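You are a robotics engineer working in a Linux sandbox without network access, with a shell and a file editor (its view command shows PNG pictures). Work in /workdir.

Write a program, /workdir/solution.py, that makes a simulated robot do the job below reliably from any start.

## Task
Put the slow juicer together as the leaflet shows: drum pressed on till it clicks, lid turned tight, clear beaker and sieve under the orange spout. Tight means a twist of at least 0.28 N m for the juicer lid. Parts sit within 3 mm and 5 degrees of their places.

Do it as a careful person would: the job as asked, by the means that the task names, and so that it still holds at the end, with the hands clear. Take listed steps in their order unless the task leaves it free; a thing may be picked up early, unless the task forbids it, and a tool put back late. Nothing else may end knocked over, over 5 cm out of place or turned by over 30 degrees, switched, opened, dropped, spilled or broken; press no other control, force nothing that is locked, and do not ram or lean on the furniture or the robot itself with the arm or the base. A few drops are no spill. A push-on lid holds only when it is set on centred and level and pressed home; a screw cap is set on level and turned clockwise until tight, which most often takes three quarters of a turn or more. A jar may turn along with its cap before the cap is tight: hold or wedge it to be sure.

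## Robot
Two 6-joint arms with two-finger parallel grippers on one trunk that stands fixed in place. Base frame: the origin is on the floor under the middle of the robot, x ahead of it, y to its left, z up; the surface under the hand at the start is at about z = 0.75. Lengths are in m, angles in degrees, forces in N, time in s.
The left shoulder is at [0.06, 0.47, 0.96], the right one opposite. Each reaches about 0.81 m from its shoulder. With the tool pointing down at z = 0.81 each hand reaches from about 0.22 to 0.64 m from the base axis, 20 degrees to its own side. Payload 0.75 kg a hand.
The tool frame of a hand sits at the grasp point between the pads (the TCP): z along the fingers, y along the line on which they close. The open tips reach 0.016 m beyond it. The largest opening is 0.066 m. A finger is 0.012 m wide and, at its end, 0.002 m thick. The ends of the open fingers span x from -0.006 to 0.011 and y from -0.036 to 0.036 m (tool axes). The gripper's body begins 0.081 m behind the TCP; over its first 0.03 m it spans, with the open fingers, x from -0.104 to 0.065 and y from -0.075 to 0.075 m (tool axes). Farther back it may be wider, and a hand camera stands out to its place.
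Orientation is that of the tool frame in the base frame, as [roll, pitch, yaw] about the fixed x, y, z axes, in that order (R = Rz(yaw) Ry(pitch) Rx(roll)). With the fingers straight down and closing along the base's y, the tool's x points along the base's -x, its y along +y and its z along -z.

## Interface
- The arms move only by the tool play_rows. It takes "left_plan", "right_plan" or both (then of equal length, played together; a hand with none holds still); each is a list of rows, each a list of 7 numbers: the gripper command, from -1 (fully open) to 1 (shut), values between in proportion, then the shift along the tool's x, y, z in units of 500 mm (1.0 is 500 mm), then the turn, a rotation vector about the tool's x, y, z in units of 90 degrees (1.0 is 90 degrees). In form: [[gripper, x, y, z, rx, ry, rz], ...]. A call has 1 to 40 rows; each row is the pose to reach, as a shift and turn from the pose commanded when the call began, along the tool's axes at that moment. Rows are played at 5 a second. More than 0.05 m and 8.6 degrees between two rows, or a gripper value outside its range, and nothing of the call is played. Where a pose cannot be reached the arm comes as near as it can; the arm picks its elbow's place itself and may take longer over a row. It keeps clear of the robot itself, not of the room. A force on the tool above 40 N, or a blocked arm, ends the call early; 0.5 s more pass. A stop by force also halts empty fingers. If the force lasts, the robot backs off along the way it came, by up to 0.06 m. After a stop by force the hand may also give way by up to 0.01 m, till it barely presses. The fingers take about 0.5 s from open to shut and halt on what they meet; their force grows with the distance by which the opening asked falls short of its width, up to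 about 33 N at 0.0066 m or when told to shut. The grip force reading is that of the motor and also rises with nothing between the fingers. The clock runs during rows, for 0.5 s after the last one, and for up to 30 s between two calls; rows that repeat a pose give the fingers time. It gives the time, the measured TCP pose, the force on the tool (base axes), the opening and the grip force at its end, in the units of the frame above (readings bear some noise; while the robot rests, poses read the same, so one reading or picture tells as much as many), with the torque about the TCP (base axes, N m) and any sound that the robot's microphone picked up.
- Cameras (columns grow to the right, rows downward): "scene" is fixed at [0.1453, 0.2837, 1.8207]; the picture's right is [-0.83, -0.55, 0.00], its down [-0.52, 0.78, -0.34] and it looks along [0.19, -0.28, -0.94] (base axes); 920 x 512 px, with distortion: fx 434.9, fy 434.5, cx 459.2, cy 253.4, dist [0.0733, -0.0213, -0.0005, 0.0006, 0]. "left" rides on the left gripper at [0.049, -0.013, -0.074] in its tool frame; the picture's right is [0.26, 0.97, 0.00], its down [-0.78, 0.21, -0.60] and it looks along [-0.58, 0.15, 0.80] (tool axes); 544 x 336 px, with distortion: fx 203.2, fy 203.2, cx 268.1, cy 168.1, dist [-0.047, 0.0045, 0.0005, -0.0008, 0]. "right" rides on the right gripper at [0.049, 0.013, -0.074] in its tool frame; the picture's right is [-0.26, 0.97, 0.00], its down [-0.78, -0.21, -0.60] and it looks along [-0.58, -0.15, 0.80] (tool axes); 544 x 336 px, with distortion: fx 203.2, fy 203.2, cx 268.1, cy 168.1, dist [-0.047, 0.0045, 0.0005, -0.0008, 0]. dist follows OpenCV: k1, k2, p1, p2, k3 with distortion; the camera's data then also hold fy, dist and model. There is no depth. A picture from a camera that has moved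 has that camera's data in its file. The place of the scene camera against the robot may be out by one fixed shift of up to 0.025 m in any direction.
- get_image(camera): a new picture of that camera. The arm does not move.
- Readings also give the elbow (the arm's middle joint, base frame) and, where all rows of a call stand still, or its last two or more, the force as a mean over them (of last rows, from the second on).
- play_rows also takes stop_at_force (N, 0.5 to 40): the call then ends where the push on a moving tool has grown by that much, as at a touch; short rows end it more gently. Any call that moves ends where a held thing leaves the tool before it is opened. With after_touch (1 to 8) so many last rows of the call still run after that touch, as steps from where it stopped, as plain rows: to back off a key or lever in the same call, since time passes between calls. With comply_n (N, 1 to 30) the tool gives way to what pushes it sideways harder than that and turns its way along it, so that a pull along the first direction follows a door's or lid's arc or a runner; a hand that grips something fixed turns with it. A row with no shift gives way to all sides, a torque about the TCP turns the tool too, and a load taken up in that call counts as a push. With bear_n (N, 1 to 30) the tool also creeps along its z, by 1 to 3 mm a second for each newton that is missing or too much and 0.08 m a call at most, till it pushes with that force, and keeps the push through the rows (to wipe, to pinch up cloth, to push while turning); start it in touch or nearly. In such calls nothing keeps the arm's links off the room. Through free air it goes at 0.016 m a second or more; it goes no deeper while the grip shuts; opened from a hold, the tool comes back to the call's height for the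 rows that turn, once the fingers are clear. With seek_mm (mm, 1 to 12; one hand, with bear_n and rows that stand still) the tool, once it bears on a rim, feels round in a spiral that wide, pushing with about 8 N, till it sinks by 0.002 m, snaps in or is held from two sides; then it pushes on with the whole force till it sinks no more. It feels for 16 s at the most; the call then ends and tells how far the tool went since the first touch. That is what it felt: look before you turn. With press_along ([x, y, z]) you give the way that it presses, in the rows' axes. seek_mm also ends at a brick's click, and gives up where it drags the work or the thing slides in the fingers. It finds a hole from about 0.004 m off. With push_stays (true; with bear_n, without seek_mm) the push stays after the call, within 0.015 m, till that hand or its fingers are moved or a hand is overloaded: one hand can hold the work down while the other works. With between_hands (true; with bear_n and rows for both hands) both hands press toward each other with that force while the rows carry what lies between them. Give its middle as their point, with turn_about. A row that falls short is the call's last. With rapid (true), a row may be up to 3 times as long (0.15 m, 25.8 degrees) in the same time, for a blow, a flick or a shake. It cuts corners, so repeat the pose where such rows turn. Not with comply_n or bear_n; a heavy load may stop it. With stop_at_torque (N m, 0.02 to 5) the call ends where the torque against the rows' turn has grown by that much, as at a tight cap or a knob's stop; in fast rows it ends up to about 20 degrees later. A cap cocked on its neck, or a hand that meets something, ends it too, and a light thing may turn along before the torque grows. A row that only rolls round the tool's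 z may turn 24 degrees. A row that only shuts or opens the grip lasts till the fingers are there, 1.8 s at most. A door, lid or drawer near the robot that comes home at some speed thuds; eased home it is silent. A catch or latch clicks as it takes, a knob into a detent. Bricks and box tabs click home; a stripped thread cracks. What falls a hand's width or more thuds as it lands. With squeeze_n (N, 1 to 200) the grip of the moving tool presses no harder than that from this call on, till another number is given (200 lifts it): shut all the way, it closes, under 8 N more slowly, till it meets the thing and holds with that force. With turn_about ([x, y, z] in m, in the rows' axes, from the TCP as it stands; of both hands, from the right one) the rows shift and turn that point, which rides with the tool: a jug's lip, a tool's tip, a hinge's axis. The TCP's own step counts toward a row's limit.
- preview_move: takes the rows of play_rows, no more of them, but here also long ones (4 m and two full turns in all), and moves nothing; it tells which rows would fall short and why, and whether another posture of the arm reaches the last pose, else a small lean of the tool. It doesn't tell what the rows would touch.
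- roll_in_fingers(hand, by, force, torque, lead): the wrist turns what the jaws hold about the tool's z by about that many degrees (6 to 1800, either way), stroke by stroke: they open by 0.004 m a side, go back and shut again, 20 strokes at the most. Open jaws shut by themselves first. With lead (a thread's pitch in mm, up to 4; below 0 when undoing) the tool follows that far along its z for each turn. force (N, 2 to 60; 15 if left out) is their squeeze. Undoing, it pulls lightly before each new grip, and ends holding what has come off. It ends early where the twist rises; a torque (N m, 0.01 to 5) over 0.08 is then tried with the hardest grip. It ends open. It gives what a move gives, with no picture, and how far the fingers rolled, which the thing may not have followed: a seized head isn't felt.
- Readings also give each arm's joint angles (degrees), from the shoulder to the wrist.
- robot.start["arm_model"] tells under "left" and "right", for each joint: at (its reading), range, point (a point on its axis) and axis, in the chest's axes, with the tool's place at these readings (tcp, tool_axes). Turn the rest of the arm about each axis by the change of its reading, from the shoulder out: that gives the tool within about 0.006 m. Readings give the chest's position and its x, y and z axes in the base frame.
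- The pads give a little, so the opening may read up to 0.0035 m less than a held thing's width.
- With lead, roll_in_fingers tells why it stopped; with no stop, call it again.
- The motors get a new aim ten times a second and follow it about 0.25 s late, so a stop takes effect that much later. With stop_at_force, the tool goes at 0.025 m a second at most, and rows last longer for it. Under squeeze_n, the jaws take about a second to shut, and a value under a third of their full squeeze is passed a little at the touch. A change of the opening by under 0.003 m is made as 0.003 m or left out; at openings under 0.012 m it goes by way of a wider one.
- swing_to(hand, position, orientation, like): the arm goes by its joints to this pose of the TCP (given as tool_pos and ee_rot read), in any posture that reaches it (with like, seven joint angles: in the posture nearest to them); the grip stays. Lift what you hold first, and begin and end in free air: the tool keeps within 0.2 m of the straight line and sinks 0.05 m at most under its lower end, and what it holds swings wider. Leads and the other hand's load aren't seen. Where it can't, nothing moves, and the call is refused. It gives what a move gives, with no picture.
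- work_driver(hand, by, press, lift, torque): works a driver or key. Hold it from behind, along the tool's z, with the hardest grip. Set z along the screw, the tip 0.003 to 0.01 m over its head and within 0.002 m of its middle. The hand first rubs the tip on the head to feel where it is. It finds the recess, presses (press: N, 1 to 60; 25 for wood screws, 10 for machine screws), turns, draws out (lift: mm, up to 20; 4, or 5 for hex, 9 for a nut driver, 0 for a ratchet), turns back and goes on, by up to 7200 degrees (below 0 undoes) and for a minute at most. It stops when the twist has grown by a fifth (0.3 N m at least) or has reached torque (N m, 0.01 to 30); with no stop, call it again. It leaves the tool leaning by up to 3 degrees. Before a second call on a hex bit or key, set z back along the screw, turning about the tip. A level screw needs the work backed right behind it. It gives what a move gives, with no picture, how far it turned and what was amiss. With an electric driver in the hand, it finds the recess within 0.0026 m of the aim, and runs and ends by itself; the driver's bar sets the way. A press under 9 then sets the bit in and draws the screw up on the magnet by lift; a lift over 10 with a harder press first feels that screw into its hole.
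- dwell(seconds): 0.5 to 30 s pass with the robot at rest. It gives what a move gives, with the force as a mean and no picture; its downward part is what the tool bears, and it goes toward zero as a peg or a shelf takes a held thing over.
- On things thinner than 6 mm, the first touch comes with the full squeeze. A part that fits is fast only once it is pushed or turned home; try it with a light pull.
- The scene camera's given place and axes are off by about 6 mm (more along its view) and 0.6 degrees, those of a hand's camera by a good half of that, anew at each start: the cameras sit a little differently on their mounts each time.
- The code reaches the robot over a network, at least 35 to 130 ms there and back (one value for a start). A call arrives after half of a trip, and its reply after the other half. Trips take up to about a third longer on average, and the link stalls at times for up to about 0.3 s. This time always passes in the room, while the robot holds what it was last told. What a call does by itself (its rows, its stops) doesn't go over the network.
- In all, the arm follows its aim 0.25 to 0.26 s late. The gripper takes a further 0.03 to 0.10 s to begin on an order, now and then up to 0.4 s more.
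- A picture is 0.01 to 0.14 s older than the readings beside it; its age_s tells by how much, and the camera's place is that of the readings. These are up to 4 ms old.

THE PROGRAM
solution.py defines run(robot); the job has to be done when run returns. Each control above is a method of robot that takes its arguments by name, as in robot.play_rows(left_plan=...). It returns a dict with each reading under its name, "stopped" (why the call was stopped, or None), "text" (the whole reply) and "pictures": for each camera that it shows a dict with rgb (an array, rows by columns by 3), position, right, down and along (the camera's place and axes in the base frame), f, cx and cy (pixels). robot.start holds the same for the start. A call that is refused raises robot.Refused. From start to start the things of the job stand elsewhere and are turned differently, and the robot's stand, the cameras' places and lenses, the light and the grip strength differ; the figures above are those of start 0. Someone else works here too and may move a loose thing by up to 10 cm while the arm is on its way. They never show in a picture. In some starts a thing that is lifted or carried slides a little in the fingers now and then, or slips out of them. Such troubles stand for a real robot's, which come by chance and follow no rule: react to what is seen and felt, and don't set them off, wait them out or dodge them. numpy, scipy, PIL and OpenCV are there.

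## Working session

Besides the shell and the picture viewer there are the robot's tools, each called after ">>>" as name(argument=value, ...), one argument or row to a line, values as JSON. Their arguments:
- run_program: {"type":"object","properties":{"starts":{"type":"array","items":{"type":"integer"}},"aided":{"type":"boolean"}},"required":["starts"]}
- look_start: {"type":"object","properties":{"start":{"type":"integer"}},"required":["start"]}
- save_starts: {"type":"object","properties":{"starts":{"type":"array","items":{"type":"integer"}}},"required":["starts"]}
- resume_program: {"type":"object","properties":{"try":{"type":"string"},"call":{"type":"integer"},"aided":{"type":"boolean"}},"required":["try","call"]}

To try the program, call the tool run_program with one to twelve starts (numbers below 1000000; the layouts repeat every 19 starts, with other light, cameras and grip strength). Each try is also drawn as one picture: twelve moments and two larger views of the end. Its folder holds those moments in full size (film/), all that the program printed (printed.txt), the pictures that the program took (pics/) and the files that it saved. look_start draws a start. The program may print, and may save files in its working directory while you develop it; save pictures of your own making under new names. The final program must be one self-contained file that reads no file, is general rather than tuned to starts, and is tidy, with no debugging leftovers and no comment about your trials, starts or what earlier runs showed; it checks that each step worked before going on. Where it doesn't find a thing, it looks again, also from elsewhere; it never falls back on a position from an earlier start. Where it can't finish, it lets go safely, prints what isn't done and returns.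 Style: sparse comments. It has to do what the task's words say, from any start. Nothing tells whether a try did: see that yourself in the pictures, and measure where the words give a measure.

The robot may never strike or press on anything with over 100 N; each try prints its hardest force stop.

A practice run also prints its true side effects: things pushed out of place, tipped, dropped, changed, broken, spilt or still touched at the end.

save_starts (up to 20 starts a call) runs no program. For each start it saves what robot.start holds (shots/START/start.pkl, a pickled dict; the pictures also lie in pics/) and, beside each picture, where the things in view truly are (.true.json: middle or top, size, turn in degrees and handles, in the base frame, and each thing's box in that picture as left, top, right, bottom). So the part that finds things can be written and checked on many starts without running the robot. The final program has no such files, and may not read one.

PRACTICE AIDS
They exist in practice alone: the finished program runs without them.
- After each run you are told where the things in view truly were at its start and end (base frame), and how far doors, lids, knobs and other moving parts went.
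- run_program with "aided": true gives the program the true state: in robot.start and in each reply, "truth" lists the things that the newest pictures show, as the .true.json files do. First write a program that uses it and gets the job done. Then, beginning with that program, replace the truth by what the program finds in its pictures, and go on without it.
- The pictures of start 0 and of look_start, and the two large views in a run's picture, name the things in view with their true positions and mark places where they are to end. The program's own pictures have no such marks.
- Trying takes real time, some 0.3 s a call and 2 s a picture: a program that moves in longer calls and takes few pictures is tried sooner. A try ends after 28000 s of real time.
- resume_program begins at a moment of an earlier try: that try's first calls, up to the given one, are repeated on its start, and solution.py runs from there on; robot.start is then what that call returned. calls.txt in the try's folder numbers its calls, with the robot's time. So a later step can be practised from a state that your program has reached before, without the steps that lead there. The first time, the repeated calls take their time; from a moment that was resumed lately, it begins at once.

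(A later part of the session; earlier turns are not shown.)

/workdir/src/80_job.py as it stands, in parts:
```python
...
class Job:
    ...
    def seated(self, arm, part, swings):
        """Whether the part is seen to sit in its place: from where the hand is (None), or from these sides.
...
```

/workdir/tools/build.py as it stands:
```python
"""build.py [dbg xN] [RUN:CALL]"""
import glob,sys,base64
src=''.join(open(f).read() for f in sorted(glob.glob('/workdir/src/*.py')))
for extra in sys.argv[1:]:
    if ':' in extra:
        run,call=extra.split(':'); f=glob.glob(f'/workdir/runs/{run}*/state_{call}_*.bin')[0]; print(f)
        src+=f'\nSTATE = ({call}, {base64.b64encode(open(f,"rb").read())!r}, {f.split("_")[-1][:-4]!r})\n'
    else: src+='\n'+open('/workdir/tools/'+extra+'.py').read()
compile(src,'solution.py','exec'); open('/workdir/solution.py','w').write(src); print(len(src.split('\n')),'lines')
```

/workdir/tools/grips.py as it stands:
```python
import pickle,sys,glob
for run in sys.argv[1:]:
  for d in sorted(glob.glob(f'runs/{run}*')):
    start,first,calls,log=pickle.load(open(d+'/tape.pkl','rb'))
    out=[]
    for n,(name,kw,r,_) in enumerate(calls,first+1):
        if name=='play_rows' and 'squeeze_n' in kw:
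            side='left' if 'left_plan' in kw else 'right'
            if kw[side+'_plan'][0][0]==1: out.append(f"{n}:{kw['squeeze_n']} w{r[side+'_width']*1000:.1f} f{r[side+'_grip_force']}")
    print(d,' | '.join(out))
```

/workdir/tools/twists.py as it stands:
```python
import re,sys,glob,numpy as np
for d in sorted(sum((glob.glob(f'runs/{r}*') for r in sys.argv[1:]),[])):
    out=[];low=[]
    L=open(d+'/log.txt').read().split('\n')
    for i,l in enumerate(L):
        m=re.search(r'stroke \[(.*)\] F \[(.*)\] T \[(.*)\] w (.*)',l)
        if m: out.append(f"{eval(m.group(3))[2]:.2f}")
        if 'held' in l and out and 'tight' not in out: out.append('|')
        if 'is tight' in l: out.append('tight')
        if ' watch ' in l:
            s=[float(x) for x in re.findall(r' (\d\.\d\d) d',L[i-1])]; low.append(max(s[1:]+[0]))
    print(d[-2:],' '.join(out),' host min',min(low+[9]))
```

```bash
cd /workdir; python3 tools/twists.py 020; python3 tools/grips.py 020 | head -60; grep -v "     move\|   fit\|     play" runs/020_start35/log.txt | head -120
```

```text
34 0.17 0.12 0.13 0.09 0.09 0.06 0.12 0.11 0.21 0.27 0.30 0.34 0.43 0.38 | 1.32 tight  host min 0.46
35 0.12 0.14 0.10 0.11 0.10 0.10 0.10 0.13 0.19 0.19 0.39 0.43 0.42 | 0.61 1.07 tight  host min 0.42
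runs/020_start34 75:200 w57.0 f33.2 | 100:200 w56.3 f33.2 | 124:200 w57.0 f33.2 | 153:200 w2.2 f32.5 | 191:2.5 w28.5 f2.9 | 224:200 w3.0 f33.1 | 264:200 w3.0 f32.9 | 298:200 w12.7 f33.4 | 328:200 w44.5 f32.7 | 356:200 w44.7 f33.3 | 376:200 w44.5 f32.7 | 387:9 w60.7 f8.2 | 411:200 w26.2 f32.8
runs/020_start35 66:200 w57.7 f33.1 | 95:200 w56.6 f33.3 | 122:200 w57.0 f32.4 | 148:200 w1.9 f32.4 | 197:2.5 w27.8 f2.4 | 236:200 w2.2 f33.1 | 271:200 w4.1 f32.7 | 301:200 w12.9 f32.6 | 330:200 w45.1 f32.6 | 354:200 w45.1 f32.9 | 376:200 w45.1 f32.9 | 389:9 w59.9 f6.9 | 413:200 w26.3 f33.3
[9]   survey: missing ['black beaker', 'strainer', 'auger', 'lid', 'feed cone', 'pusher']
[16]   survey: missing []
[16] == [16] found  cpu 13
[20]   base at [ 0.467 -0.048  0.75 ] -3.4 ([0.464, -0.046, 0.813], [0.75, 0.876], -93.0, 0)
[54]   base at [ 0.309 -0.069  0.75 ] -9.6 ([0.304, -0.068, 0.813], [0.75, 0.876], -99.0, 0)
[59]   base at [ 0.308 -0.067  0.75 ] -9.4 ([0.304, -0.068, 0.813], [0.75, 0.876], -99.0, 0)
[59] == [59] before clear beaker  cpu 16
[59]   choose clear beaker left [0.4, 20.0, 0.0, -60.0, -70.0]
[59]   choose clear beaker right [inf, 20.0, 0.0, 130.0, -50.0]
[66]   held 57.7
[70]     watch clear beaker belief [-4.7, 5.4, 38.6] 0.2 true [-4.8, 6.5, 39.0] 0 yaw -3.0
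[75]     watch clear beaker belief [0.2, 0.8, 9.8] 0.2 true [-0.0, 2.2, 10.0] 0 yaw -2.0
[81]   lowered clear beaker belief [1.0, -0.4, -0.7] 0.2 true [1.1, 1.3, 0.0] 0 yaw -2.0
[85]   SEATED clear beaker belief [1.1, -0.7, -0.7] 0.4 true [1.3, 0.4, 0.0] 0 yaw -2.0
[85] == [85] before black beaker  cpu 19
[85]   choose black beaker left [inf, 20.0, 0.0, -130.0, -130.0]
[85]   choose black beaker right [0.2, 20.0, 0.0, 20.0, 50.0]
[95]   held 56.6
[99]     watch black beaker belief [-2.9, -7.5, 35.1] 0.6 true [-2.3, -6.6, 34.0] 1 yaw 40.0
[103]     watch black beaker belief [-0.6, -0.6, 10.2] 0.2 true [-0.4, 0.8, 10.0] 0 yaw 40.0
[109]   lowered black beaker belief [0.3, 0.1, 0.5] 0.3 true [0.6, 0.9, 0.0] 0 yaw 41.0
[113]   SEATED black beaker belief [0.7, 0.7, 0.7] 0.4 true [0.6, 0.9, 0.0] 0 yaw 41.0
[113] == [113] before sieve  cpu 21
[113]   choose sieve left [2.9, 20.0, 0.0, -80.0, -70.0]
[113]   choose sieve right [inf, 20.0, 0.0, 130.0, 80.0]
[122]   held 57.0
[126]     watch sieve belief [-4.3, 4.6, 53.0] 0.6 true [-3.5, 4.7, 53.0] 1 yaw 18.0
[128]     watch sieve belief [0.6, -0.6, 30.6] 0.3 true [1.3, 0.4, 31.0] 1 yaw 18.0
[132]     watch sieve belief [0.2, 0.9, 14.5] 0.3 true [1.1, 1.3, 15.0] 1 yaw 18.0
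[137]   lowered sieve belief [0.8, -1.0, -0.5] 0.4 true [1.3, 0.4, 0.0] 0 yaw 18.0
[141]   SEATED sieve belief [0.0, 0.4, -0.8] 0.3 true [1.1, 1.3, 0.0] 0 yaw 18.0
[141] == [141] before drum  cpu 24
[141]   choose drum left [0.3, 20.0, -1.0, -60.5, -70.0]
[141]   choose drum right [inf, 20.0, -1.0, 139.5, 130.0]
[148]   held 1.9
[152]     watch drum belief [-6.4, 7.5, 58.6] 0.2 true [-6.7, 10.1, 59.0] 0 yaw 0.0
[154]     watch drum belief [-1.4, 0.9, 31.5] 0.6 true [-1.5, 2.8, 31.0] 1 yaw 0.0
[158]     watch drum belief [-0.1, -0.3, 15.8] 0.2 true [-0.3, 2.0, 17.0] 0 yaw 0.0
[161]   lowered drum belief [1.0, -1.1, 0.3] 0.3 true [-0.2, 1.0, 1.0] 0 yaw 1.0
[165]   SEATED drum belief [0.4, -1.0, 0.6] 0.5 true [-0.2, 1.0, 1.0] 0 yaw 1.0
[176]    call 176 says None | heard: snap
[177] == [177] before seal  cpu 28
[177]   choose seal left [0.8, 10.0, 0.0, -50.0, -70.0]
[177]   choose seal right [2.7, 35.0, 0.0, 60.0, 40.0]
[182] Seal: it is not where it was.
[184]   recovered
[190]   survey: missing []
[190]   SOUGHT seal [309.8, 283.6, 754.0] 0 true ([0.304, 0.285, 0.759], [0.754, 0.764], -89.0, 0)
[190]   choose seal left [0.8, 10.0, 0.0, -40.0, -70.0]
[190]   choose seal right [inf, 5.0, 0.0, 130.0, 60.0]
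[197]   held 27.8
[201]     watch seal belief [-8.0, 10.5, 70.7] 0.2 true [-11.4, 14.4, 76.0] 5 yaw -18.0
[203]     watch seal belief [0.5, -0.8, 43.6] 0.6 true [-2.4, 2.7, 49.0] 5 yaw -19.0
[209]     watch seal belief [-0.1, 0.9, 23.2] 0.7 true [-2.8, 4.6, 28.0] 6 yaw -19.0
[217]     watch seal belief [-2.7, 3.0, 8.3] 2.8 true [-2.6, 3.6, 8.0] 3 yaw -17.0
[222]   lowered seal belief [0.2, -0.2, 2.7] 0.2 true [0.0, -0.0, 2.0] 2 yaw -16.0
[226]   SEATED seal belief [0.0, -0.1, -0.4] 0.3 true [0.0, 0.0, -0.0] 0 yaw -11.0
[226] == [226] before cage  cpu 33
[226]   choose cage left [3.8, 20.0, -1.0, -40.0, -70.0]
[226]   choose cage right [5.5, 35.0, -1.0, 50.0, 60.0]
[236]   held 2.2
[240]     watch cage belief [-3.9, 2.0, 79.6] 2.8 true [-5.6, 3.2, 76.0] 4 yaw -17.0
[242]     watch cage belief [-1.5, 1.4, 51.3] 0.2 true [-2.3, 1.7, 51.0] 1 yaw -16.0
[250]     watch cage belief [1.2, -1.9, 15.0] 0.5 true [0.3, -2.0, 14.0] 1 yaw -16.0
[257]     watch cage belief [-0.2, -0.1, 1.5] 0.1 true [0.0, -0.0, 1.0] 1 yaw -16.0
[257]   lowered cage belief [-0.2, -0.1, 1.5] 0.1 true [0.0, -0.0, 1.0] 1 yaw -16.0
[261]   SEATED cage belief [-0.5, 0.1, 0.3] 0.7 true [0.0, -0.0, -0.0] 0 yaw -15.0
[261] == [261] before strainer  cpu 39
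[261]   choose strainer left [inf, 20.0, -1.0, -130.0, -70.0]
[261]   choose strainer right [4.7, 20.0, 1.0, 0.0, 60.0]
[271]   held 4.1
[275]     watch strainer belief [-3.1, -9.5, 84.4] 0.6 true [-3.5, -9.7, 84.0] 1 yaw 70.0
[277]     watch strainer belief [1.6, 1.5, 64.8] 0.2 true [0.8, 1.1, 64.0] 1 yaw 70.0
[285]     watch strainer belief [0.1, 0.0, 13.9] 0.2 true [0.0, -0.0, 14.0] 1 yaw 70.0
[288]     watch strainer belief [0.8, -0.5, 2.8] 0.3 true [0.2, -1.0, 2.0] 1 yaw 70.0
[288]   lowered strainer belief [0.8, -0.5, 2.8] 0.3 true [0.2, -1.0, 2.0] 1 yaw 70.0
[292]   SEATED strainer belief [0.5, -0.6, -0.1] 0.7 true [1.1, -0.8, -0.0] 0 yaw 70.0
[292] == [292] before auger  cpu 46
[292]   choose auger left [inf, 20.0, 0.0, -130.0, -70.0]
[292]   choose auger right [3.7, 20.0, 0.0, 20.0, 60.0]
[301]   held 12.9
[305]     watch auger belief [-5.6, -7.0, 86.0] 0.6 true [-7.8, -8.3, 86.0] 2 yaw 51.0
[307]     watch auger belief [-2.1, -0.0, 63.8] 0.1 true [-3.0, -0.5, 64.0] 1 yaw 51.0
[314]     watch auger belief [-0.5, -0.6, 16.8] 0.3 true [-1.8, -1.3, 17.0] 1 yaw 50.0
[317]   lowered auger belief [0.3, 1.2, -0.1] 0.2 true [-0.2, 1.0, -0.0] 1 yaw 50.0
[321]   SEATED auger belief [-0.1, 1.7, -0.1] 1.1 true [0.0, -0.0, -0.0] 0 yaw 50.0
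[321] == [321] before lid  cpu 51
[321]   choose lid left [inf, 35.0, 0.0, -130.0, -70.0]
[321]   choose lid right [0.2, 35.0, 0.0, 0.0, 60.0]
[330]   held 45.1
[334]     watch lid belief [-0.6, -14.7, 67.2] 0.2 true [-2.7, -14.6, 67.0] 1 yaw 69.0
[336]     watch lid belief [2.9, -0.4, 48.4] 0.1 true [1.1, -0.8, 48.0] 1 yaw 70.0
[342]     watch lid belief [0.0, 0.3, 14.7] 0.1 true [-1.0, -0.2, 15.0] 1 yaw 70.0
[344]   lowered lid belief [1.1, 0.7, 2.4] 0.3 true [0.0, -0.0, 3.0] 0 yaw 70.0
[348]   SEATED lid belief [0.5, 0.6, 2.6] 0.5 true [0.0, -0.0, 3.0] 0 yaw 70.0
[354]   held 45.1
[376]   held 45.1
[381] The lid is tight: 1.08 N m after 100 degrees.
[381] == [381] before feed cone  cpu 59
[381]   choose feed cone left [inf, 25.0, 0.0, -130.0, -70.0]
[381]   choose feed cone right [0.8, 25.0, 0.0, 70.0, 60.0]
[389]   held 59.9
[393]     watch feed cone belief [-2.2, -9.7, 43.5] 0.5 true [-2.7, -8.5, 44.0] 1 yaw 0.0
[397]     watch feed cone belief [1.2, -0.1, 17.6] 0.4 true [1.0, 0.2, 19.0] 1 yaw 0.0
[401]   lowered feed cone belief [-0.4, -0.4, -1.6] 0.2 true [-1.0, -0.2, -0.0] 1 yaw -1.0
[405]   SEATED feed cone belief [-0.2, -0.5, -0.6] 0.4 true [0.0, -0.0, -0.0] 0 yaw -1.0
[405] == [405] before pusher  cpu 64
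[405]   choose pusher left [inf, 30.0, 0.0, -130.0, -70.0]
[405]   choose pusher right [6.6, 30.0, 0.0, 50.0, 60.0]
[413]   held 26.3
[417]     watch pusher belief [-2.0, -10.6, 82.8] 2.7 true [-1.7, -8.4, 81.0] 2 yaw 24.0
[419]     watch pusher belief [2.2, -0.9, 63.8] 0.3 true [2.1, -0.7, 63.0] 1 yaw 24.0
[424]     watch pusher belief [-0.2, -1.8, 40.4] 0.6 true [-0.8, -1.1, 40.0] 0 yaw 24.0
[433]   lowered pusher belief [1.0, 1.6, 0.8] 0.4 true [-0.2, 1.0, -0.0] 1 yaw 24.0
[437]   SEATED pusher belief [0.3, 1.1, 0.3] 0.2 true [-0.2, 1.0, -0.0] 0 yaw 24.0
[437] The juicer is put together.
[438]   recovered
```

```bash
cd /workdir; python3 tools/build.py
```

```text
1443 lines
```

>>> run_program(
  starts=[39,40,41,42,43,44],
)

```text
start 39: the program ran to its end; ended at 914 s after 498 calls; force stops 0; side effects: none; picture: runs/021_start39/film.png
truly, at the start (base frame, m): slow juicer base middle [0.6, 0.055, 0.813], turned -90.0 degrees; green wiper cage middle [0.549, 0.258, 0.781], turned -90.0 degrees; clear juice beaker middle [0.437, 0.464, 0.786], turned -90.0 degrees; froth sieve middle [0.437, 0.37, 0.769], turned -90.0 degrees; orange seal middle [0.437, 0.288, 0.759], turned -90.0 degrees; cone strainer middle [0.531, -0.292, 0.786], turned -91.0 degrees; black pulp beaker middle [0.531, -0.386, 0.786], turned -91.0 degrees; brown auger middle [0.414, -0.175, 0.788], turned -91.0 degrees; cream feed cone middle [0.42, -0.267, 0.771], turned -91.0 degrees; black pusher middle [0.419, -0.361, 0.79], turned -91.0 degrees; juicing drum middle [0.549, 0.415, 0.779], turned -90.0 degrees; juicer lid middle [0.526, -0.182, 0.796], turned -91.0 degrees; right juicer tray middle [0.475, -0.275, 0.756], turned -91.0 degrees
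truly, at the end (base frame, m): slow juicer base middle [0.459, 0.048, 0.813], turned -85.0 degrees; green wiper cage middle [0.46, 0.048, 0.883], turned -123.0 degrees; clear juice beaker middle [0.45, 0.141, 0.794], turned -120.0 degrees; froth sieve middle [0.451, 0.141, 0.819], turned -98.0 degrees; orange seal middle [0.46, 0.048, 0.86], turned -138.0 degrees; cone strainer middle [0.461, 0.048, 0.888], turned -78.0 degrees; black pulp beaker middle [0.468, -0.045, 0.794], turned -49.0 degrees; brown auger middle [0.459, 0.048, 0.9], turned -101.0 degrees; cream feed cone middle [0.459, 0.048, 0.979], turned -43.0 degrees; black pusher middle [0.459, 0.048, 0.975], turned -41.0 degrees; juicing drum middle [0.459, 0.049, 0.875], turned -84.0 degrees; juicer lid middle [0.459, 0.048, 0.932], turned -150.0 degrees; left juicer tray middle [0.495, 0.36, 0.756], turned -90.0 degrees
truly, parts that move: window handle turns from 0 (shut) to 90 (open) degrees: 0 at the start, 0 to 0 on the way, 0 at the end
Seal: it does not sit in its place.
Seal: it is not where it was.
Seal: the fingers did not close on it.
Seal: it is not where it was.
The lid is tight: 0.75 N m after 96 degrees.
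The juicer is put together.

start 40: the program ran to its end; ended at 1072 s after 566 calls; force stops 0; side effects: none; picture: runs/021_start40/film.png
truly, at the start (base frame, m): slow juicer base middle [0.55, 0.005, 0.813], turned -90.0 degrees; green wiper cage middle [0.483, 0.223, 0.781], turned -92.0 degrees; clear juice beaker middle [0.38, 0.434, 0.786], turned -92.0 degrees; froth sieve middle [0.376, 0.34, 0.769], turned -92.0 degrees; orange seal middle [0.372, 0.258, 0.759], turned -92.0 degrees; cone strainer middle [0.489, -0.337, 0.786], turned -93.0 degrees; black pulp beaker middle [0.484, -0.431, 0.786], turned -93.0 degrees; brown auger middle [0.378, -0.214, 0.788], turned -93.0 degrees; cream feed cone middle [0.379, -0.307, 0.771], turned -93.0 degrees; black pusher middle [0.373, -0.4, 0.79], turned -93.0 degrees; juicing drum middle [0.49, 0.38, 0.779], turned -92.0 degrees; juicer lid middle [0.49, -0.227, 0.796], turned -93.0 degrees; right juicer tray middle [0.434, -0.318, 0.756], turned -93.0 degrees; left juicer tray middle [0.433, 0.327, 0.756], turned -92.0 degrees; bar spoon middle [0.575, -0.36, 0.754], turned 88.0 degrees; juicer leaflet middle [0.755, 0.005, 0.883], turned -90.0 degrees
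truly, at the end (base frame, m): slow juicer base middle [0.414, 0.004, 0.813], turned -86.0 degrees; green wiper cage middle [0.414, 0.004, 0.883], turned -112.0 degrees; clear juice beaker middle [0.407, 0.097, 0.794], turned -115.0 degrees; froth sieve middle [0.406, 0.098, 0.819], turned -153.0 degrees; orange seal middle [0.414, 0.003, 0.86], turned -116.0 degrees; cone strainer middle [0.414, 0.004, 0.888], turned -56.0 degrees; black pulp beaker middle [0.421, -0.09, 0.794], turned -44.0 degrees; brown auger middle [0.414, 0.004, 0.9], turned -83.0 degrees; cream feed cone middle [0.414, 0.004, 0.979], turned -101.0 degrees; black pusher middle [0.414, 0.004, 0.975], turned -21.0 degrees; juicing drum middle [0.414, 0.005, 0.875], turned -85.0 degrees; juicer lid middle [0.414, 0.004, 0.932], turned -148.0 degrees; window handle middle [0.296, -0.749, 1.287], turned to 0.0 degrees (shut 0.0, open 90.0); right juicer tray middle [0.434, -0.318, 0.756], turned -93.0 degrees; left juicer tray middle [0.433, 0.327, 0.756], turned -92.0 degrees; paper straw middle [0.595, 0.63, 0.858], turned 145.0 degrees
truly, parts that move: window handle turns from 0 (shut) to 90 (open) degrees: 0 at the start, 0 to 0 on the way, 0 at the end
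Sieve: it catches on its way down.
Sieve: it catches on its way down.
Seal: the left arm cannot reach.
Seal: it slipped out of the fingers.
The lid is tight: 1.12 N m after 108 degrees.
The juicer is put together.

start 41: the program ran to its end; ended at 765 s after 416 calls; force stops 0; side effects: none; picture: runs/021_start41/film.png
truly, at the start (base frame, m): slow juicer base middle [0.5, 0.005, 0.813], turned -90.0 degrees; green wiper cage middle [0.449, 0.208, 0.781], turned -90.0 degrees; clear juice beaker middle [0.337, 0.414, 0.786], turned -90.0 degrees; froth sieve middle [0.337, 0.32, 0.769], turned -90.0 degrees; orange seal middle [0.337, 0.238, 0.759], turned -90.0 degrees; cone strainer middle [0.441, -0.321, 0.786], turned -88.0 degrees; black pulp beaker middle [0.445, -0.415, 0.786], turned -88.0 degrees; brown auger middle [0.319, -0.21, 0.788], turned -88.0 degrees; cream feed cone middle [0.328, -0.301, 0.771], turned -88.0 degrees; black pusher middle [0.332, -0.395, 0.79], turned -88.0 degrees; juicing drum middle [0.449, 0.365, 0.779], turned -90.0 degrees; juicer lid middle [0.431, -0.211, 0.796], turned -88.0 degrees; right juicer tray middle [0.385, -0.307, 0.756], turned -88.0 degrees; bar spoon middle [0.525, -0.36, 0.754], turned 88.0 degrees; blue ice cream ball middle [0.613, -0.27, 0.779], turned -10.0 degrees; left juicer tray middle [0.395, 0.31, 0.756], turned -90.0 degrees
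truly, at the end (base frame, m): slow juicer base middle [0.379, -0.006, 0.813], turned -96.0 degrees; green wiper cage middle [0.38, -0.006, 0.883], turned -119.0 degrees; clear juice beaker middle [0.389, 0.088, 0.794], turned -111.0 degrees; froth sieve middle [0.389, 0.088, 0.819], turned -139.0 degrees; orange seal middle [0.379, -0.006, 0.86], turned -108.0 degrees; cone strainer middle [0.38, -0.007, 0.888], turned -47.0 degrees; black pulp beaker middle [0.37, -0.099, 0.794], turned -68.0 degrees; brown auger middle [0.38, -0.006, 0.9], turned -56.0 degrees; cream feed cone middle [0.379, -0.005, 0.979], turned -95.0 degrees; black pusher middle [0.379, -0.005, 0.975], turned -7.0 degrees; juicing drum middle [0.379, -0.005, 0.875], turned -96.0 degrees; juicer lid middle [0.379, -0.006, 0.932], turned -177.0 degrees; paper straw middle [0.545, 0.63, 0.858], turned 145.0 degrees; right juicer tray middle [0.385, -0.307, 0.756], turned -88.0 degrees; paper straw middle [0.573, 0.581, 0.858], turned -84.0 degrees; paper straw middle [0.552, 0.636, 0.858], turned 134.0 degrees
Sieve: it is not where it was.
The lid is tight: 0.84 N m after 96 degrees.
The juicer is put together.

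start 42: the program ran to its end; ended at 798 s after 448 calls; force stops 0; side effects: none; picture: runs/021_start42/film.png
truly, at the start (base frame, m): slow juicer base middle [0.5, 0.005, 0.813], turned -90.0 degrees; green wiper cage middle [0.443, 0.236, 0.781], turned -89.0 degrees; clear juice beaker middle [0.329, 0.44, 0.786], turned -89.0 degrees; froth sieve middle [0.33, 0.346, 0.769], turned -89.0 degrees; orange seal middle [0.331, 0.264, 0.759], turned -89.0 degrees; cone strainer middle [0.451, -0.316, 0.786], turned -90.0 degrees; black pulp beaker middle [0.451, -0.41, 0.786], turned -90.0 degrees; brown auger middle [0.333, -0.2, 0.788], turned -90.0 degrees; cream feed cone middle [0.339, -0.292, 0.771], turned -90.0 degrees; black pusher middle [0.339, -0.386, 0.79], turned -90.0 degrees; juicing drum middle [0.441, 0.393, 0.779], turned -89.0 degrees; juicer lid middle [0.445, -0.206, 0.796], turned -90.0 degrees; right juicer tray middle [0.395, -0.3, 0.756], turned -90.0 degrees; juicer leaflet middle [0.705, 0.005, 0.883], turned -90.0 degrees; left juicer tray middle [0.388, 0.337, 0.756], turned -89.0 degrees; bar spoon middle [0.525, -0.36, 0.754], turned 88.0 degrees
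truly, at the end (base frame, m): slow juicer base middle [0.364, 0.016, 0.813], turned -88.0 degrees; green wiper cage middle [0.365, 0.016, 0.883], turned -120.0 degrees; clear juice beaker middle [0.36, 0.11, 0.794], turned -108.0 degrees; froth sieve middle [0.362, 0.11, 0.819], turned -79.0 degrees; orange seal middle [0.365, 0.016, 0.86], turned -107.0 degrees; cone strainer middle [0.365, 0.016, 0.888], turned -46.0 degrees; black pulp beaker middle [0.369, -0.077, 0.794], turned -10.0 degrees; brown auger middle [0.365, 0.017, 0.9], turned -71.0 degrees; cream feed cone middle [0.364, 0.016, 0.979], turned -102.0 degrees; black pusher middle [0.365, 0.017, 0.975], turned -77.0 degrees; juicing drum middle [0.364, 0.017, 0.875], turned -86.0 degrees; juicer lid middle [0.364, 0.016, 0.932], turned -180.0 degrees; left juicer tray middle [0.388, 0.337, 0.756], turned -89.0 degrees; paper straw middle [0.545, 0.63, 0.858], turned 145.0 degrees; paper straw middle [0.573, 0.581, 0.858], turned -84.0 degrees; paper straw middle [0.552, 0.636, 0.858], turned 134.0 degrees
truly, parts that move: window handle turns from 0 (shut) to 90 (open) degrees: 0 at the start, 0 to 0 on the way, 0 at the end
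Black beaker: it is not where it was.
The lid is tight: 1.27 N m after 96 degrees.
The juicer is put together.

start 43: the program ran to its end; ended at 848 s after 457 calls; force stops 0; side effects: none; picture: runs/021_start43/film.png
truly, at the start (base frame, m): slow juicer base middle [0.55, 0.005, 0.813], turned -90.0 degrees; green wiper cage middle [0.499, 0.208, 0.781], turned -90.0 degrees; clear juice beaker middle [0.387, 0.414, 0.786], turned -90.0 degrees; froth sieve middle [0.387, 0.32, 0.769], turned -90.0 degrees; orange seal middle [0.387, 0.238, 0.759], turned -90.0 degrees; cone strainer middle [0.496, -0.321, 0.786], turned -90.0 degrees; black pulp beaker middle [0.496, -0.415, 0.786], turned -90.0 degrees; brown auger middle [0.378, -0.205, 0.788], turned -90.0 degrees; cream feed cone middle [0.384, -0.297, 0.771], turned -90.0 degrees; black pusher middle [0.384, -0.391, 0.79], turned -90.0 degrees; juicing drum middle [0.499, 0.365, 0.779], turned -90.0 degrees; juicer lid middle [0.49, -0.211, 0.796], turned -90.0 degrees; left juicer tray middle [0.445, 0.31, 0.756], turned -90.0 degrees; right juicer tray middle [0.44, -0.305, 0.756], turned -90.0 degrees; juicer leaflet middle [0.755, 0.005, 0.883], turned -90.0 degrees
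truly, at the end (base frame, m): slow juicer base middle [0.422, 0.005, 0.813], turned -84.0 degrees; green wiper cage middle [0.422, 0.005, 0.883], turned -108.0 degrees; clear juice beaker middle [0.413, 0.098, 0.794], turned -110.0 degrees; froth sieve middle [0.413, 0.098, 0.819], turned -90.0 degrees; orange seal middle [0.422, 0.005, 0.86], turned -126.0 degrees; cone strainer middle [0.421, 0.005, 0.888], turned -57.0 degrees; black pulp beaker middle [0.432, -0.087, 0.794], turned -40.0 degrees; brown auger middle [0.422, 0.005, 0.9], turned -81.0 degrees; cream feed cone middle [0.422, 0.006, 0.979], turned -40.0 degrees; black pusher middle [0.421, 0.006, 0.975], turned -80.0 degrees; juicing drum middle [0.422, 0.006, 0.875], turned -84.0 degrees; juicer lid middle [0.422, 0.005, 0.932], turned 180.0 degrees; left juicer tray middle [0.445, 0.31, 0.756], turned -90.0 degrees; right juicer tray middle [0.44, -0.305, 0.756], turned -90.0 degrees; paper straw middle [0.595, 0.63, 0.858], turned 145.0 degrees
truly, parts that move: window handle turns from 0 (shut) to 90 (open) degrees: 0 at the start, 0 to 0 on the way, 0 at the end
Seal: it slipped out of the fingers.
The lid is tight: 0.82 N m after 96 degrees.
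The juicer is put together.

start 44: the program ran to its end; ended at 950 s after 527 calls; force stops 0; side effects: none; picture: runs/021_start44/film.png
truly, at the start (base frame, m): slow juicer base middle [0.6, -0.045, 0.813], turned -90.0 degrees; green wiper cage middle [0.531, 0.167, 0.781], turned -92.0 degrees; clear juice beaker middle [0.427, 0.378, 0.786], turned -92.0 degrees; froth sieve middle [0.424, 0.284, 0.769], turned -92.0 degrees; orange seal middle [0.42, 0.202, 0.759], turned -92.0 degrees; cone strainer middle [0.54, -0.367, 0.786], turned -87.0 degrees; black pulp beaker middle [0.545, -0.461, 0.786], turned -87.0 degrees; brown auger middle [0.417, -0.257, 0.788], turned -87.0 degrees; cream feed cone middle [0.427, -0.349, 0.771], turned -87.0 degrees; black pusher middle [0.432, -0.443, 0.79], turned -87.0 degrees; juicing drum middle [0.537, 0.324, 0.779], turned -92.0 degrees; juicer lid middle [0.529, -0.258, 0.796], turned -87.0 degrees; right juicer tray middle [0.484, -0.354, 0.756], turned -87.0 degrees; left juicer tray middle [0.481, 0.271, 0.756], turned -92.0 degrees
truly, at the end (base frame, m): slow juicer base middle [0.452, -0.049, 0.813], turned -103.0 degrees; green wiper cage middle [0.453, -0.05, 0.883], turned -114.0 degrees; clear juice beaker middle [0.474, 0.041, 0.794], turned -126.0 degrees; froth sieve middle [0.474, 0.041, 0.819], turned -148.0 degrees; orange seal middle [0.452, -0.049, 0.86], turned -168.0 degrees; cone strainer middle [0.452, -0.049, 0.888], turned -54.0 degrees; black pulp beaker middle [0.431, -0.14, 0.794], turned -48.0 degrees; brown auger middle [0.452, -0.049, 0.9], turned -67.0 degrees; cream feed cone middle [0.452, -0.05, 0.979], turned -27.0 degrees; black pusher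 middle [0.451, -0.05, 0.975], turned -17.0 degrees; juicing drum middle [0.452, -0.048, 0.875], turned -103.0 degrees; juicer lid middle [0.452, -0.049, 0.932], turned -167.0 degrees; right juicer tray middle [0.482, -0.356, 0.756], turned -87.0 degrees
truly, parts that move: window handle turns from 0 (shut) to 90 (open) degrees: 0 at the start, 0 to 0 on the way, 0 at the end
Cage: it does not sit in its place.
The lid is tight: 0.94 N m after 96 degrees.
The juicer is put together.
```

```bash
cd /workdir; ls runs/021_start39 runs/021_start39/film | head -40; cat runs/021_start39/printed.txt | head -20; head -5 runs/021_start39/calls.txt; cp solution.py tools/solution_v021.py; cp -r src src_v021
```

```text
runs/021_start39:
calls.txt
film
film.png
pics
printed.txt
solution.py

runs/021_start39/film:
00_0s.png
01_46s.png
02_79s.png
03_104s.png
04_151s.png
05_214s.png
06_300s.png
07_418s.png
08_580s.png
09_687s.png
10_805s.png
11_914s.png
Seal: it does not sit in its place.
Seal: it is not where it was.
Seal: the fingers did not close on it.
Seal: it is not where it was.
The lid is tight: 0.75 N m after 96 degrees.
The juicer is put together.
1 2.1 s swing_to
2 3.9 s swing_to
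3 4.0 s get_image
4 13.3 s play_rows
5 13.6 s get_image
```

View /workdir/runs/021_start40/film.png

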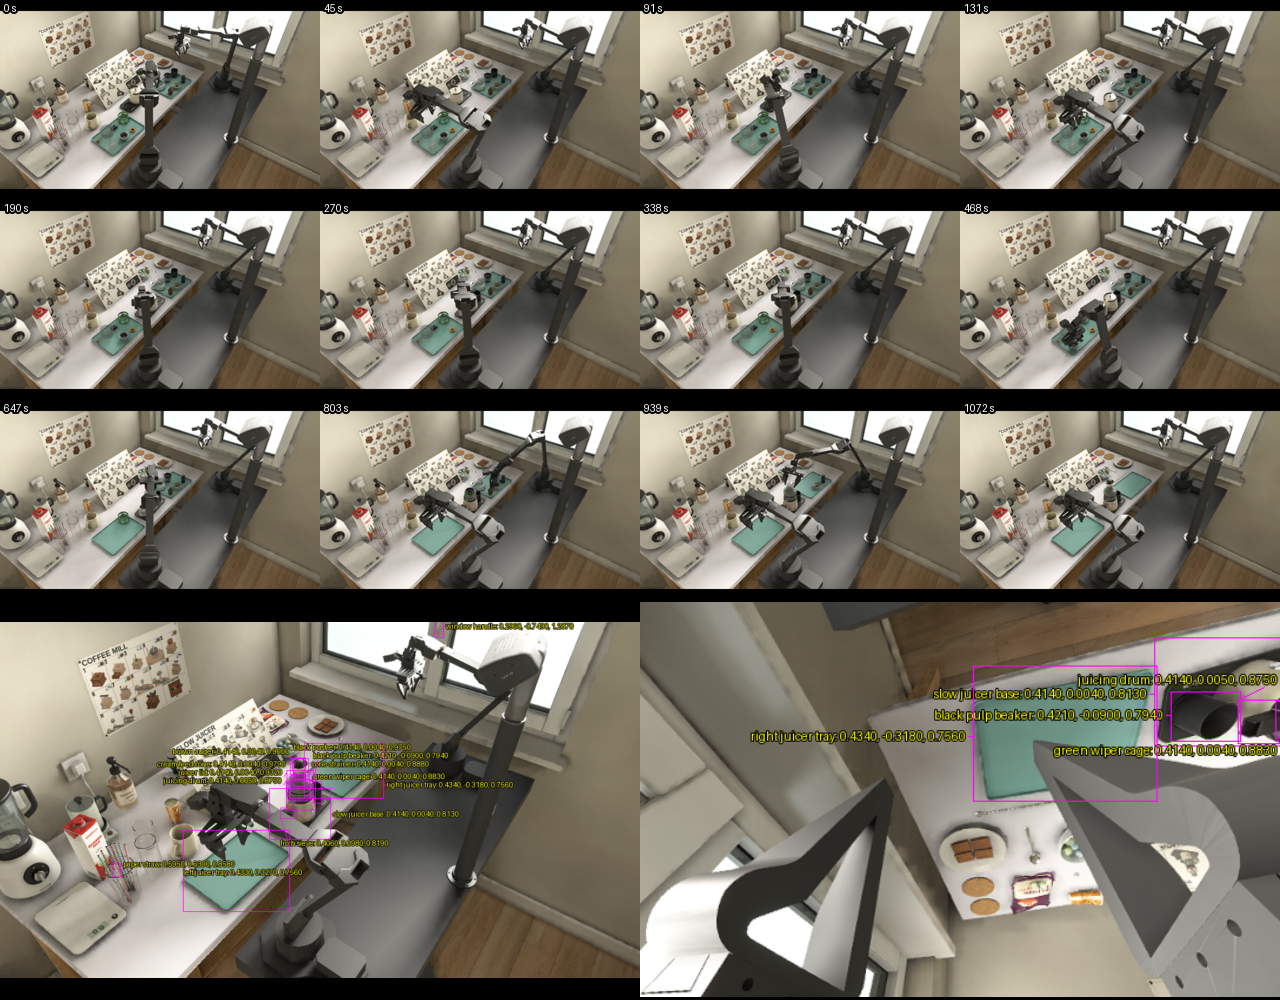

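```bash
cd /workdir
python3 tools/build.py dbg
```

```text
1587 lines
```

>>> run_program(
  starts=[39,40,43,44],
  aided=true,
)

```text
start 39: the program ran to its end; ended at 892 s after 492 calls; force stops 0; side effects: none; picture: runs/022_start39/film.png
truly, at the start (base frame, m): slow juicer base middle [0.6, 0.055, 0.813], turned -90.0 degrees; green wiper cage middle [0.549, 0.258, 0.781], turned -90.0 degrees; clear juice beaker middle [0.437, 0.464, 0.786], turned -90.0 degrees; froth sieve middle [0.437, 0.37, 0.769], turned -90.0 degrees; orange seal middle [0.437, 0.288, 0.759], turned -90.0 degrees; cone strainer middle [0.531, -0.292, 0.786], turned -91.0 degrees; black pulp beaker middle [0.531, -0.386, 0.786], turned -91.0 degrees; brown auger middle [0.414, -0.175, 0.788], turned -91.0 degrees; cream feed cone middle [0.42, -0.267, 0.771], turned -91.0 degrees; black pusher middle [0.419, -0.361, 0.79], turned -91.0 degrees; juicing drum middle [0.549, 0.415, 0.779], turned -90.0 degrees; juicer lid middle [0.526, -0.182, 0.796], turned -91.0 degrees; right juicer tray middle [0.475, -0.275, 0.756], turned -91.0 degrees
truly, at the end (base frame, m): slow juicer base middle [0.464, 0.047, 0.813], turned -83.0 degrees; green wiper cage middle [0.465, 0.046, 0.883], turned -123.0 degrees; clear juice beaker middle [0.454, 0.14, 0.794], turned -124.0 degrees; froth sieve middle [0.453, 0.141, 0.819], turned -96.0 degrees; orange seal middle [0.464, 0.046, 0.86], turned -105.0 degrees; cone strainer middle [0.465, 0.046, 0.888], turned -75.0 degrees; black pulp beaker middle [0.475, -0.046, 0.794], turned -45.0 degrees; brown auger middle [0.464, 0.047, 0.9], turned -101.0 degrees; cream feed cone middle [0.464, 0.047, 0.979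], turned -40.0 degrees; black pusher middle [0.465, 0.048, 0.975], turned -41.0 degrees; juicing drum middle [0.464, 0.048, 0.875], turned -83.0 degrees; juicer lid middle [0.464, 0.047, 0.932], turned -171.0 degrees; left juicer tray middle [0.495, 0.36, 0.756], turned -90.0 degrees
truly, parts that move: window handle turns from 0 (shut) to 90 (open) degrees: 0 at the start, 0 to 0 on the way, 0 at the end
[63] Clear beaker: it is not where it was.
[99] Black beaker: it is not where it was.
[425] The lid is tight: 0.90 N m after 122 degrees.
[491] The juicer is put together.

start 40: the program ran to its end; ended at 846 s after 441 calls; force stops 0; side effects: none; picture: runs/022_start40/film.png
truly, at the start (base frame, m): slow juicer base middle [0.55, 0.005, 0.813], turned -90.0 degrees; green wiper cage middle [0.483, 0.223, 0.781], turned -92.0 degrees; clear juice beaker middle [0.38, 0.434, 0.786], turned -92.0 degrees; froth sieve middle [0.376, 0.34, 0.769], turned -92.0 degrees; orange seal middle [0.372, 0.258, 0.759], turned -92.0 degrees; cone strainer middle [0.489, -0.337, 0.786], turned -93.0 degrees; black pulp beaker middle [0.484, -0.431, 0.786], turned -93.0 degrees; brown auger middle [0.378, -0.214, 0.788], turned -93.0 degrees; cream feed cone middle [0.379, -0.307, 0.771], turned -93.0 degrees; black pusher middle [0.373, -0.4, 0.79], turned -93.0 degrees; juicing drum middle [0.49, 0.38, 0.779], turned -92.0 degrees; juicer lid middle [0.49, -0.227, 0.796], turned -93.0 degrees; right juicer tray middle [0.434, -0.318, 0.756], turned -93.0 degrees; left juicer tray middle [0.433, 0.327, 0.756], turned -92.0 degrees; bar spoon middle [0.575, -0.36, 0.754], turned 88.0 degrees; juicer leaflet middle [0.755, 0.005, 0.883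], turned -90.0 degrees
truly, at the end (base frame, m): slow juicer base middle [0.409, 0.003, 0.813], turned -86.0 degrees; green wiper cage middle [0.409, 0.002, 0.883], turned -111.0 degrees; clear juice beaker middle [0.403, 0.096, 0.794], turned -115.0 degrees; froth sieve middle [0.403, 0.096, 0.819], turned -93.0 degrees; orange seal middle [0.409, 0.003, 0.86], turned -119.0 degrees; cone strainer middle [0.409, 0.002, 0.888], turned -61.0 degrees; black pulp beaker middle [0.416, -0.09, 0.794], turned -44.0 degrees; brown auger middle [0.409, 0.003, 0.9], turned -83.0 degrees; cream feed cone middle [0.409, 0.003, 0.979], turned -106.0 degrees; black pusher middle [0.409, 0.004, 0.975], turned -20.0 degrees; juicing drum middle [0.409, 0.004, 0.875], turned -85.0 degrees; juicer lid middle [0.409, 0.003, 0.932], turned -134.0 degrees; window handle middle [0.296, -0.749, 1.287], turned to 0.0 degrees (shut 0.0, open 90.0); right juicer tray middle [0.434, -0.318, 0.756], turned -93.0 degrees; left juicer tray middle [0.433, 0.327, 0.756], turned -92.0 degrees; paper straw middle [0.595, 0.63, 0.858], turned 145.0 degrees
truly, parts that move: window handle turns from 0 (shut) to 90 (open) degrees: 0 at the start, 0 to 0 on the way, 0 at the end
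[209] Seal: it slipped out of the fingers.
[378] The lid is tight: 0.79 N m after 96 degrees.
[439] The juicer is put together.

start 43: the program ran to its end; ended at 975 s after 538 calls; force stops 0; side effects: none; picture: runs/022_start43/film.png
truly, at the start (base frame, m): slow juicer base middle [0.55, 0.005, 0.813], turned -90.0 degrees; green wiper cage middle [0.499, 0.208, 0.781], turned -90.0 degrees; clear juice beaker middle [0.387, 0.414, 0.786], turned -90.0 degrees; froth sieve middle [0.387, 0.32, 0.769], turned -90.0 degrees; orange seal middle [0.387, 0.238, 0.759], turned -90.0 degrees; cone strainer middle [0.496, -0.321, 0.786], turned -90.0 degrees; black pulp beaker middle [0.496, -0.415, 0.786], turned -90.0 degrees; brown auger middle [0.378, -0.205, 0.788], turned -90.0 degrees; cream feed cone middle [0.384, -0.297, 0.771], turned -90.0 degrees; black pusher middle [0.384, -0.391, 0.79], turned -90.0 degrees; juicing drum middle [0.499, 0.365, 0.779], turned -90.0 degrees; juicer lid middle [0.49, -0.211, 0.796], turned -90.0 degrees; left juicer tray middle [0.445, 0.31, 0.756], turned -90.0 degrees; right juicer tray middle [0.44, -0.305, 0.756], turned -90.0 degrees; juicer leaflet middle [0.755, 0.005, 0.883], turned -90.0 degrees
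truly, at the end (base frame, m): slow juicer base middle [0.421, 0.007, 0.813], turned -84.0 degrees; green wiper cage middle [0.421, 0.006, 0.883], turned -111.0 degrees; clear juice beaker middle [0.412, 0.099, 0.794], turned -112.0 degrees; froth sieve middle [0.412, 0.099, 0.819], turned -125.0 degrees; orange seal middle [0.421, 0.006, 0.86], turned -116.0 degrees; cone strainer middle [0.422, 0.006, 0.888], turned -55.0 degrees; black pulp beaker middle [0.431, -0.086, 0.794], turned -40.0 degrees; brown auger middle [0.421, 0.006, 0.9], turned -81.0 degrees; cream feed cone middle [0.421, 0.007, 0.979], turned -36.0 degrees; black pusher middle [0.42, 0.007, 0.975], turned -83.0 degrees; juicing drum middle [0.421, 0.008, 0.875], turned -84.0 degrees; juicer lid middle [0.421, 0.007, 0.932], turned 180.0 degrees; left juicer tray middle [0.445, 0.31, 0.756], turned -90.0 degrees; right juicer tray middle [0.44, -0.305, 0.756], turned -90.0 degrees; paper straw middle [0.595, 0.63, 0.858], turned 145.0 degrees
truly, parts that move: window handle turns from 0 (shut) to 90 (open) degrees: 0 at the start, 0 to 0 on the way, 0 at the end
[179] Sieve: it catches on its way down.
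[471] The lid is tight: 0.80 N m after 96 degrees.
[536] The juicer is put together.

start 44: the program ran to its end; ended at 807 s after 446 calls; force stops 0; side effects: none; picture: runs/022_start44/film.png
truly, at the start (base frame, m): slow juicer base middle [0.6, -0.045, 0.813], turned -90.0 degrees; green wiper cage middle [0.531, 0.167, 0.781], turned -92.0 degrees; clear juice beaker middle [0.427, 0.378, 0.786], turned -92.0 degrees; froth sieve middle [0.424, 0.284, 0.769], turned -92.0 degrees; orange seal middle [0.42, 0.202, 0.759], turned -92.0 degrees; cone strainer middle [0.54, -0.367, 0.786], turned -87.0 degrees; black pulp beaker middle [0.545, -0.461, 0.786], turned -87.0 degrees; brown auger middle [0.417, -0.257, 0.788], turned -87.0 degrees; cream feed cone middle [0.427, -0.349, 0.771], turned -87.0 degrees; black pusher middle [0.432, -0.443, 0.79], turned -87.0 degrees; juicing drum middle [0.537, 0.324, 0.779], turned -92.0 degrees; juicer lid middle [0.529, -0.258, 0.796], turned -87.0 degrees; right juicer tray middle [0.484, -0.354, 0.756], turned -87.0 degrees; left juicer tray middle [0.481, 0.271, 0.756], turned -92.0 degrees
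truly, at the end (base frame, m): slow juicer base middle [0.455, -0.046, 0.813], turned -99.0 degrees; green wiper cage middle [0.454, -0.047, 0.883], turned -115.0 degrees; clear juice beaker middle [0.47, 0.046, 0.794], turned -132.0 degrees; froth sieve middle [0.471, 0.046, 0.819], turned -141.0 degrees; orange seal middle [0.454, -0.046, 0.86], turned -134.0 degrees; cone strainer middle [0.453, -0.047, 0.888], turned -48.0 degrees; black pulp beaker middle [0.44, -0.139, 0.794], turned -47.0 degrees; brown auger middle [0.455, -0.047, 0.9], turned -89.0 degrees; cream feed cone middle [0.454, -0.047, 0.979], turned -24.0 degrees; black pusher middle [0.454, -0.047, 0.975], turned -66.0 degrees; juicing drum middle [0.455, -0.045, 0.875], turned -100.0 degrees; juicer lid middle [0.455, -0.046, 0.932], turned -167.0 degrees; right juicer tray middle [0.484, -0.354, 0.756], turned -87.0 degrees
truly, parts that move: window handle turns from 0 (shut) to 90 (open) degrees: 0 at the start, 0 to 0 on the way, 0 at the end
[379] The lid is tight: 0.81 N m after 96 degrees.
[445] The juicer is put together.
```

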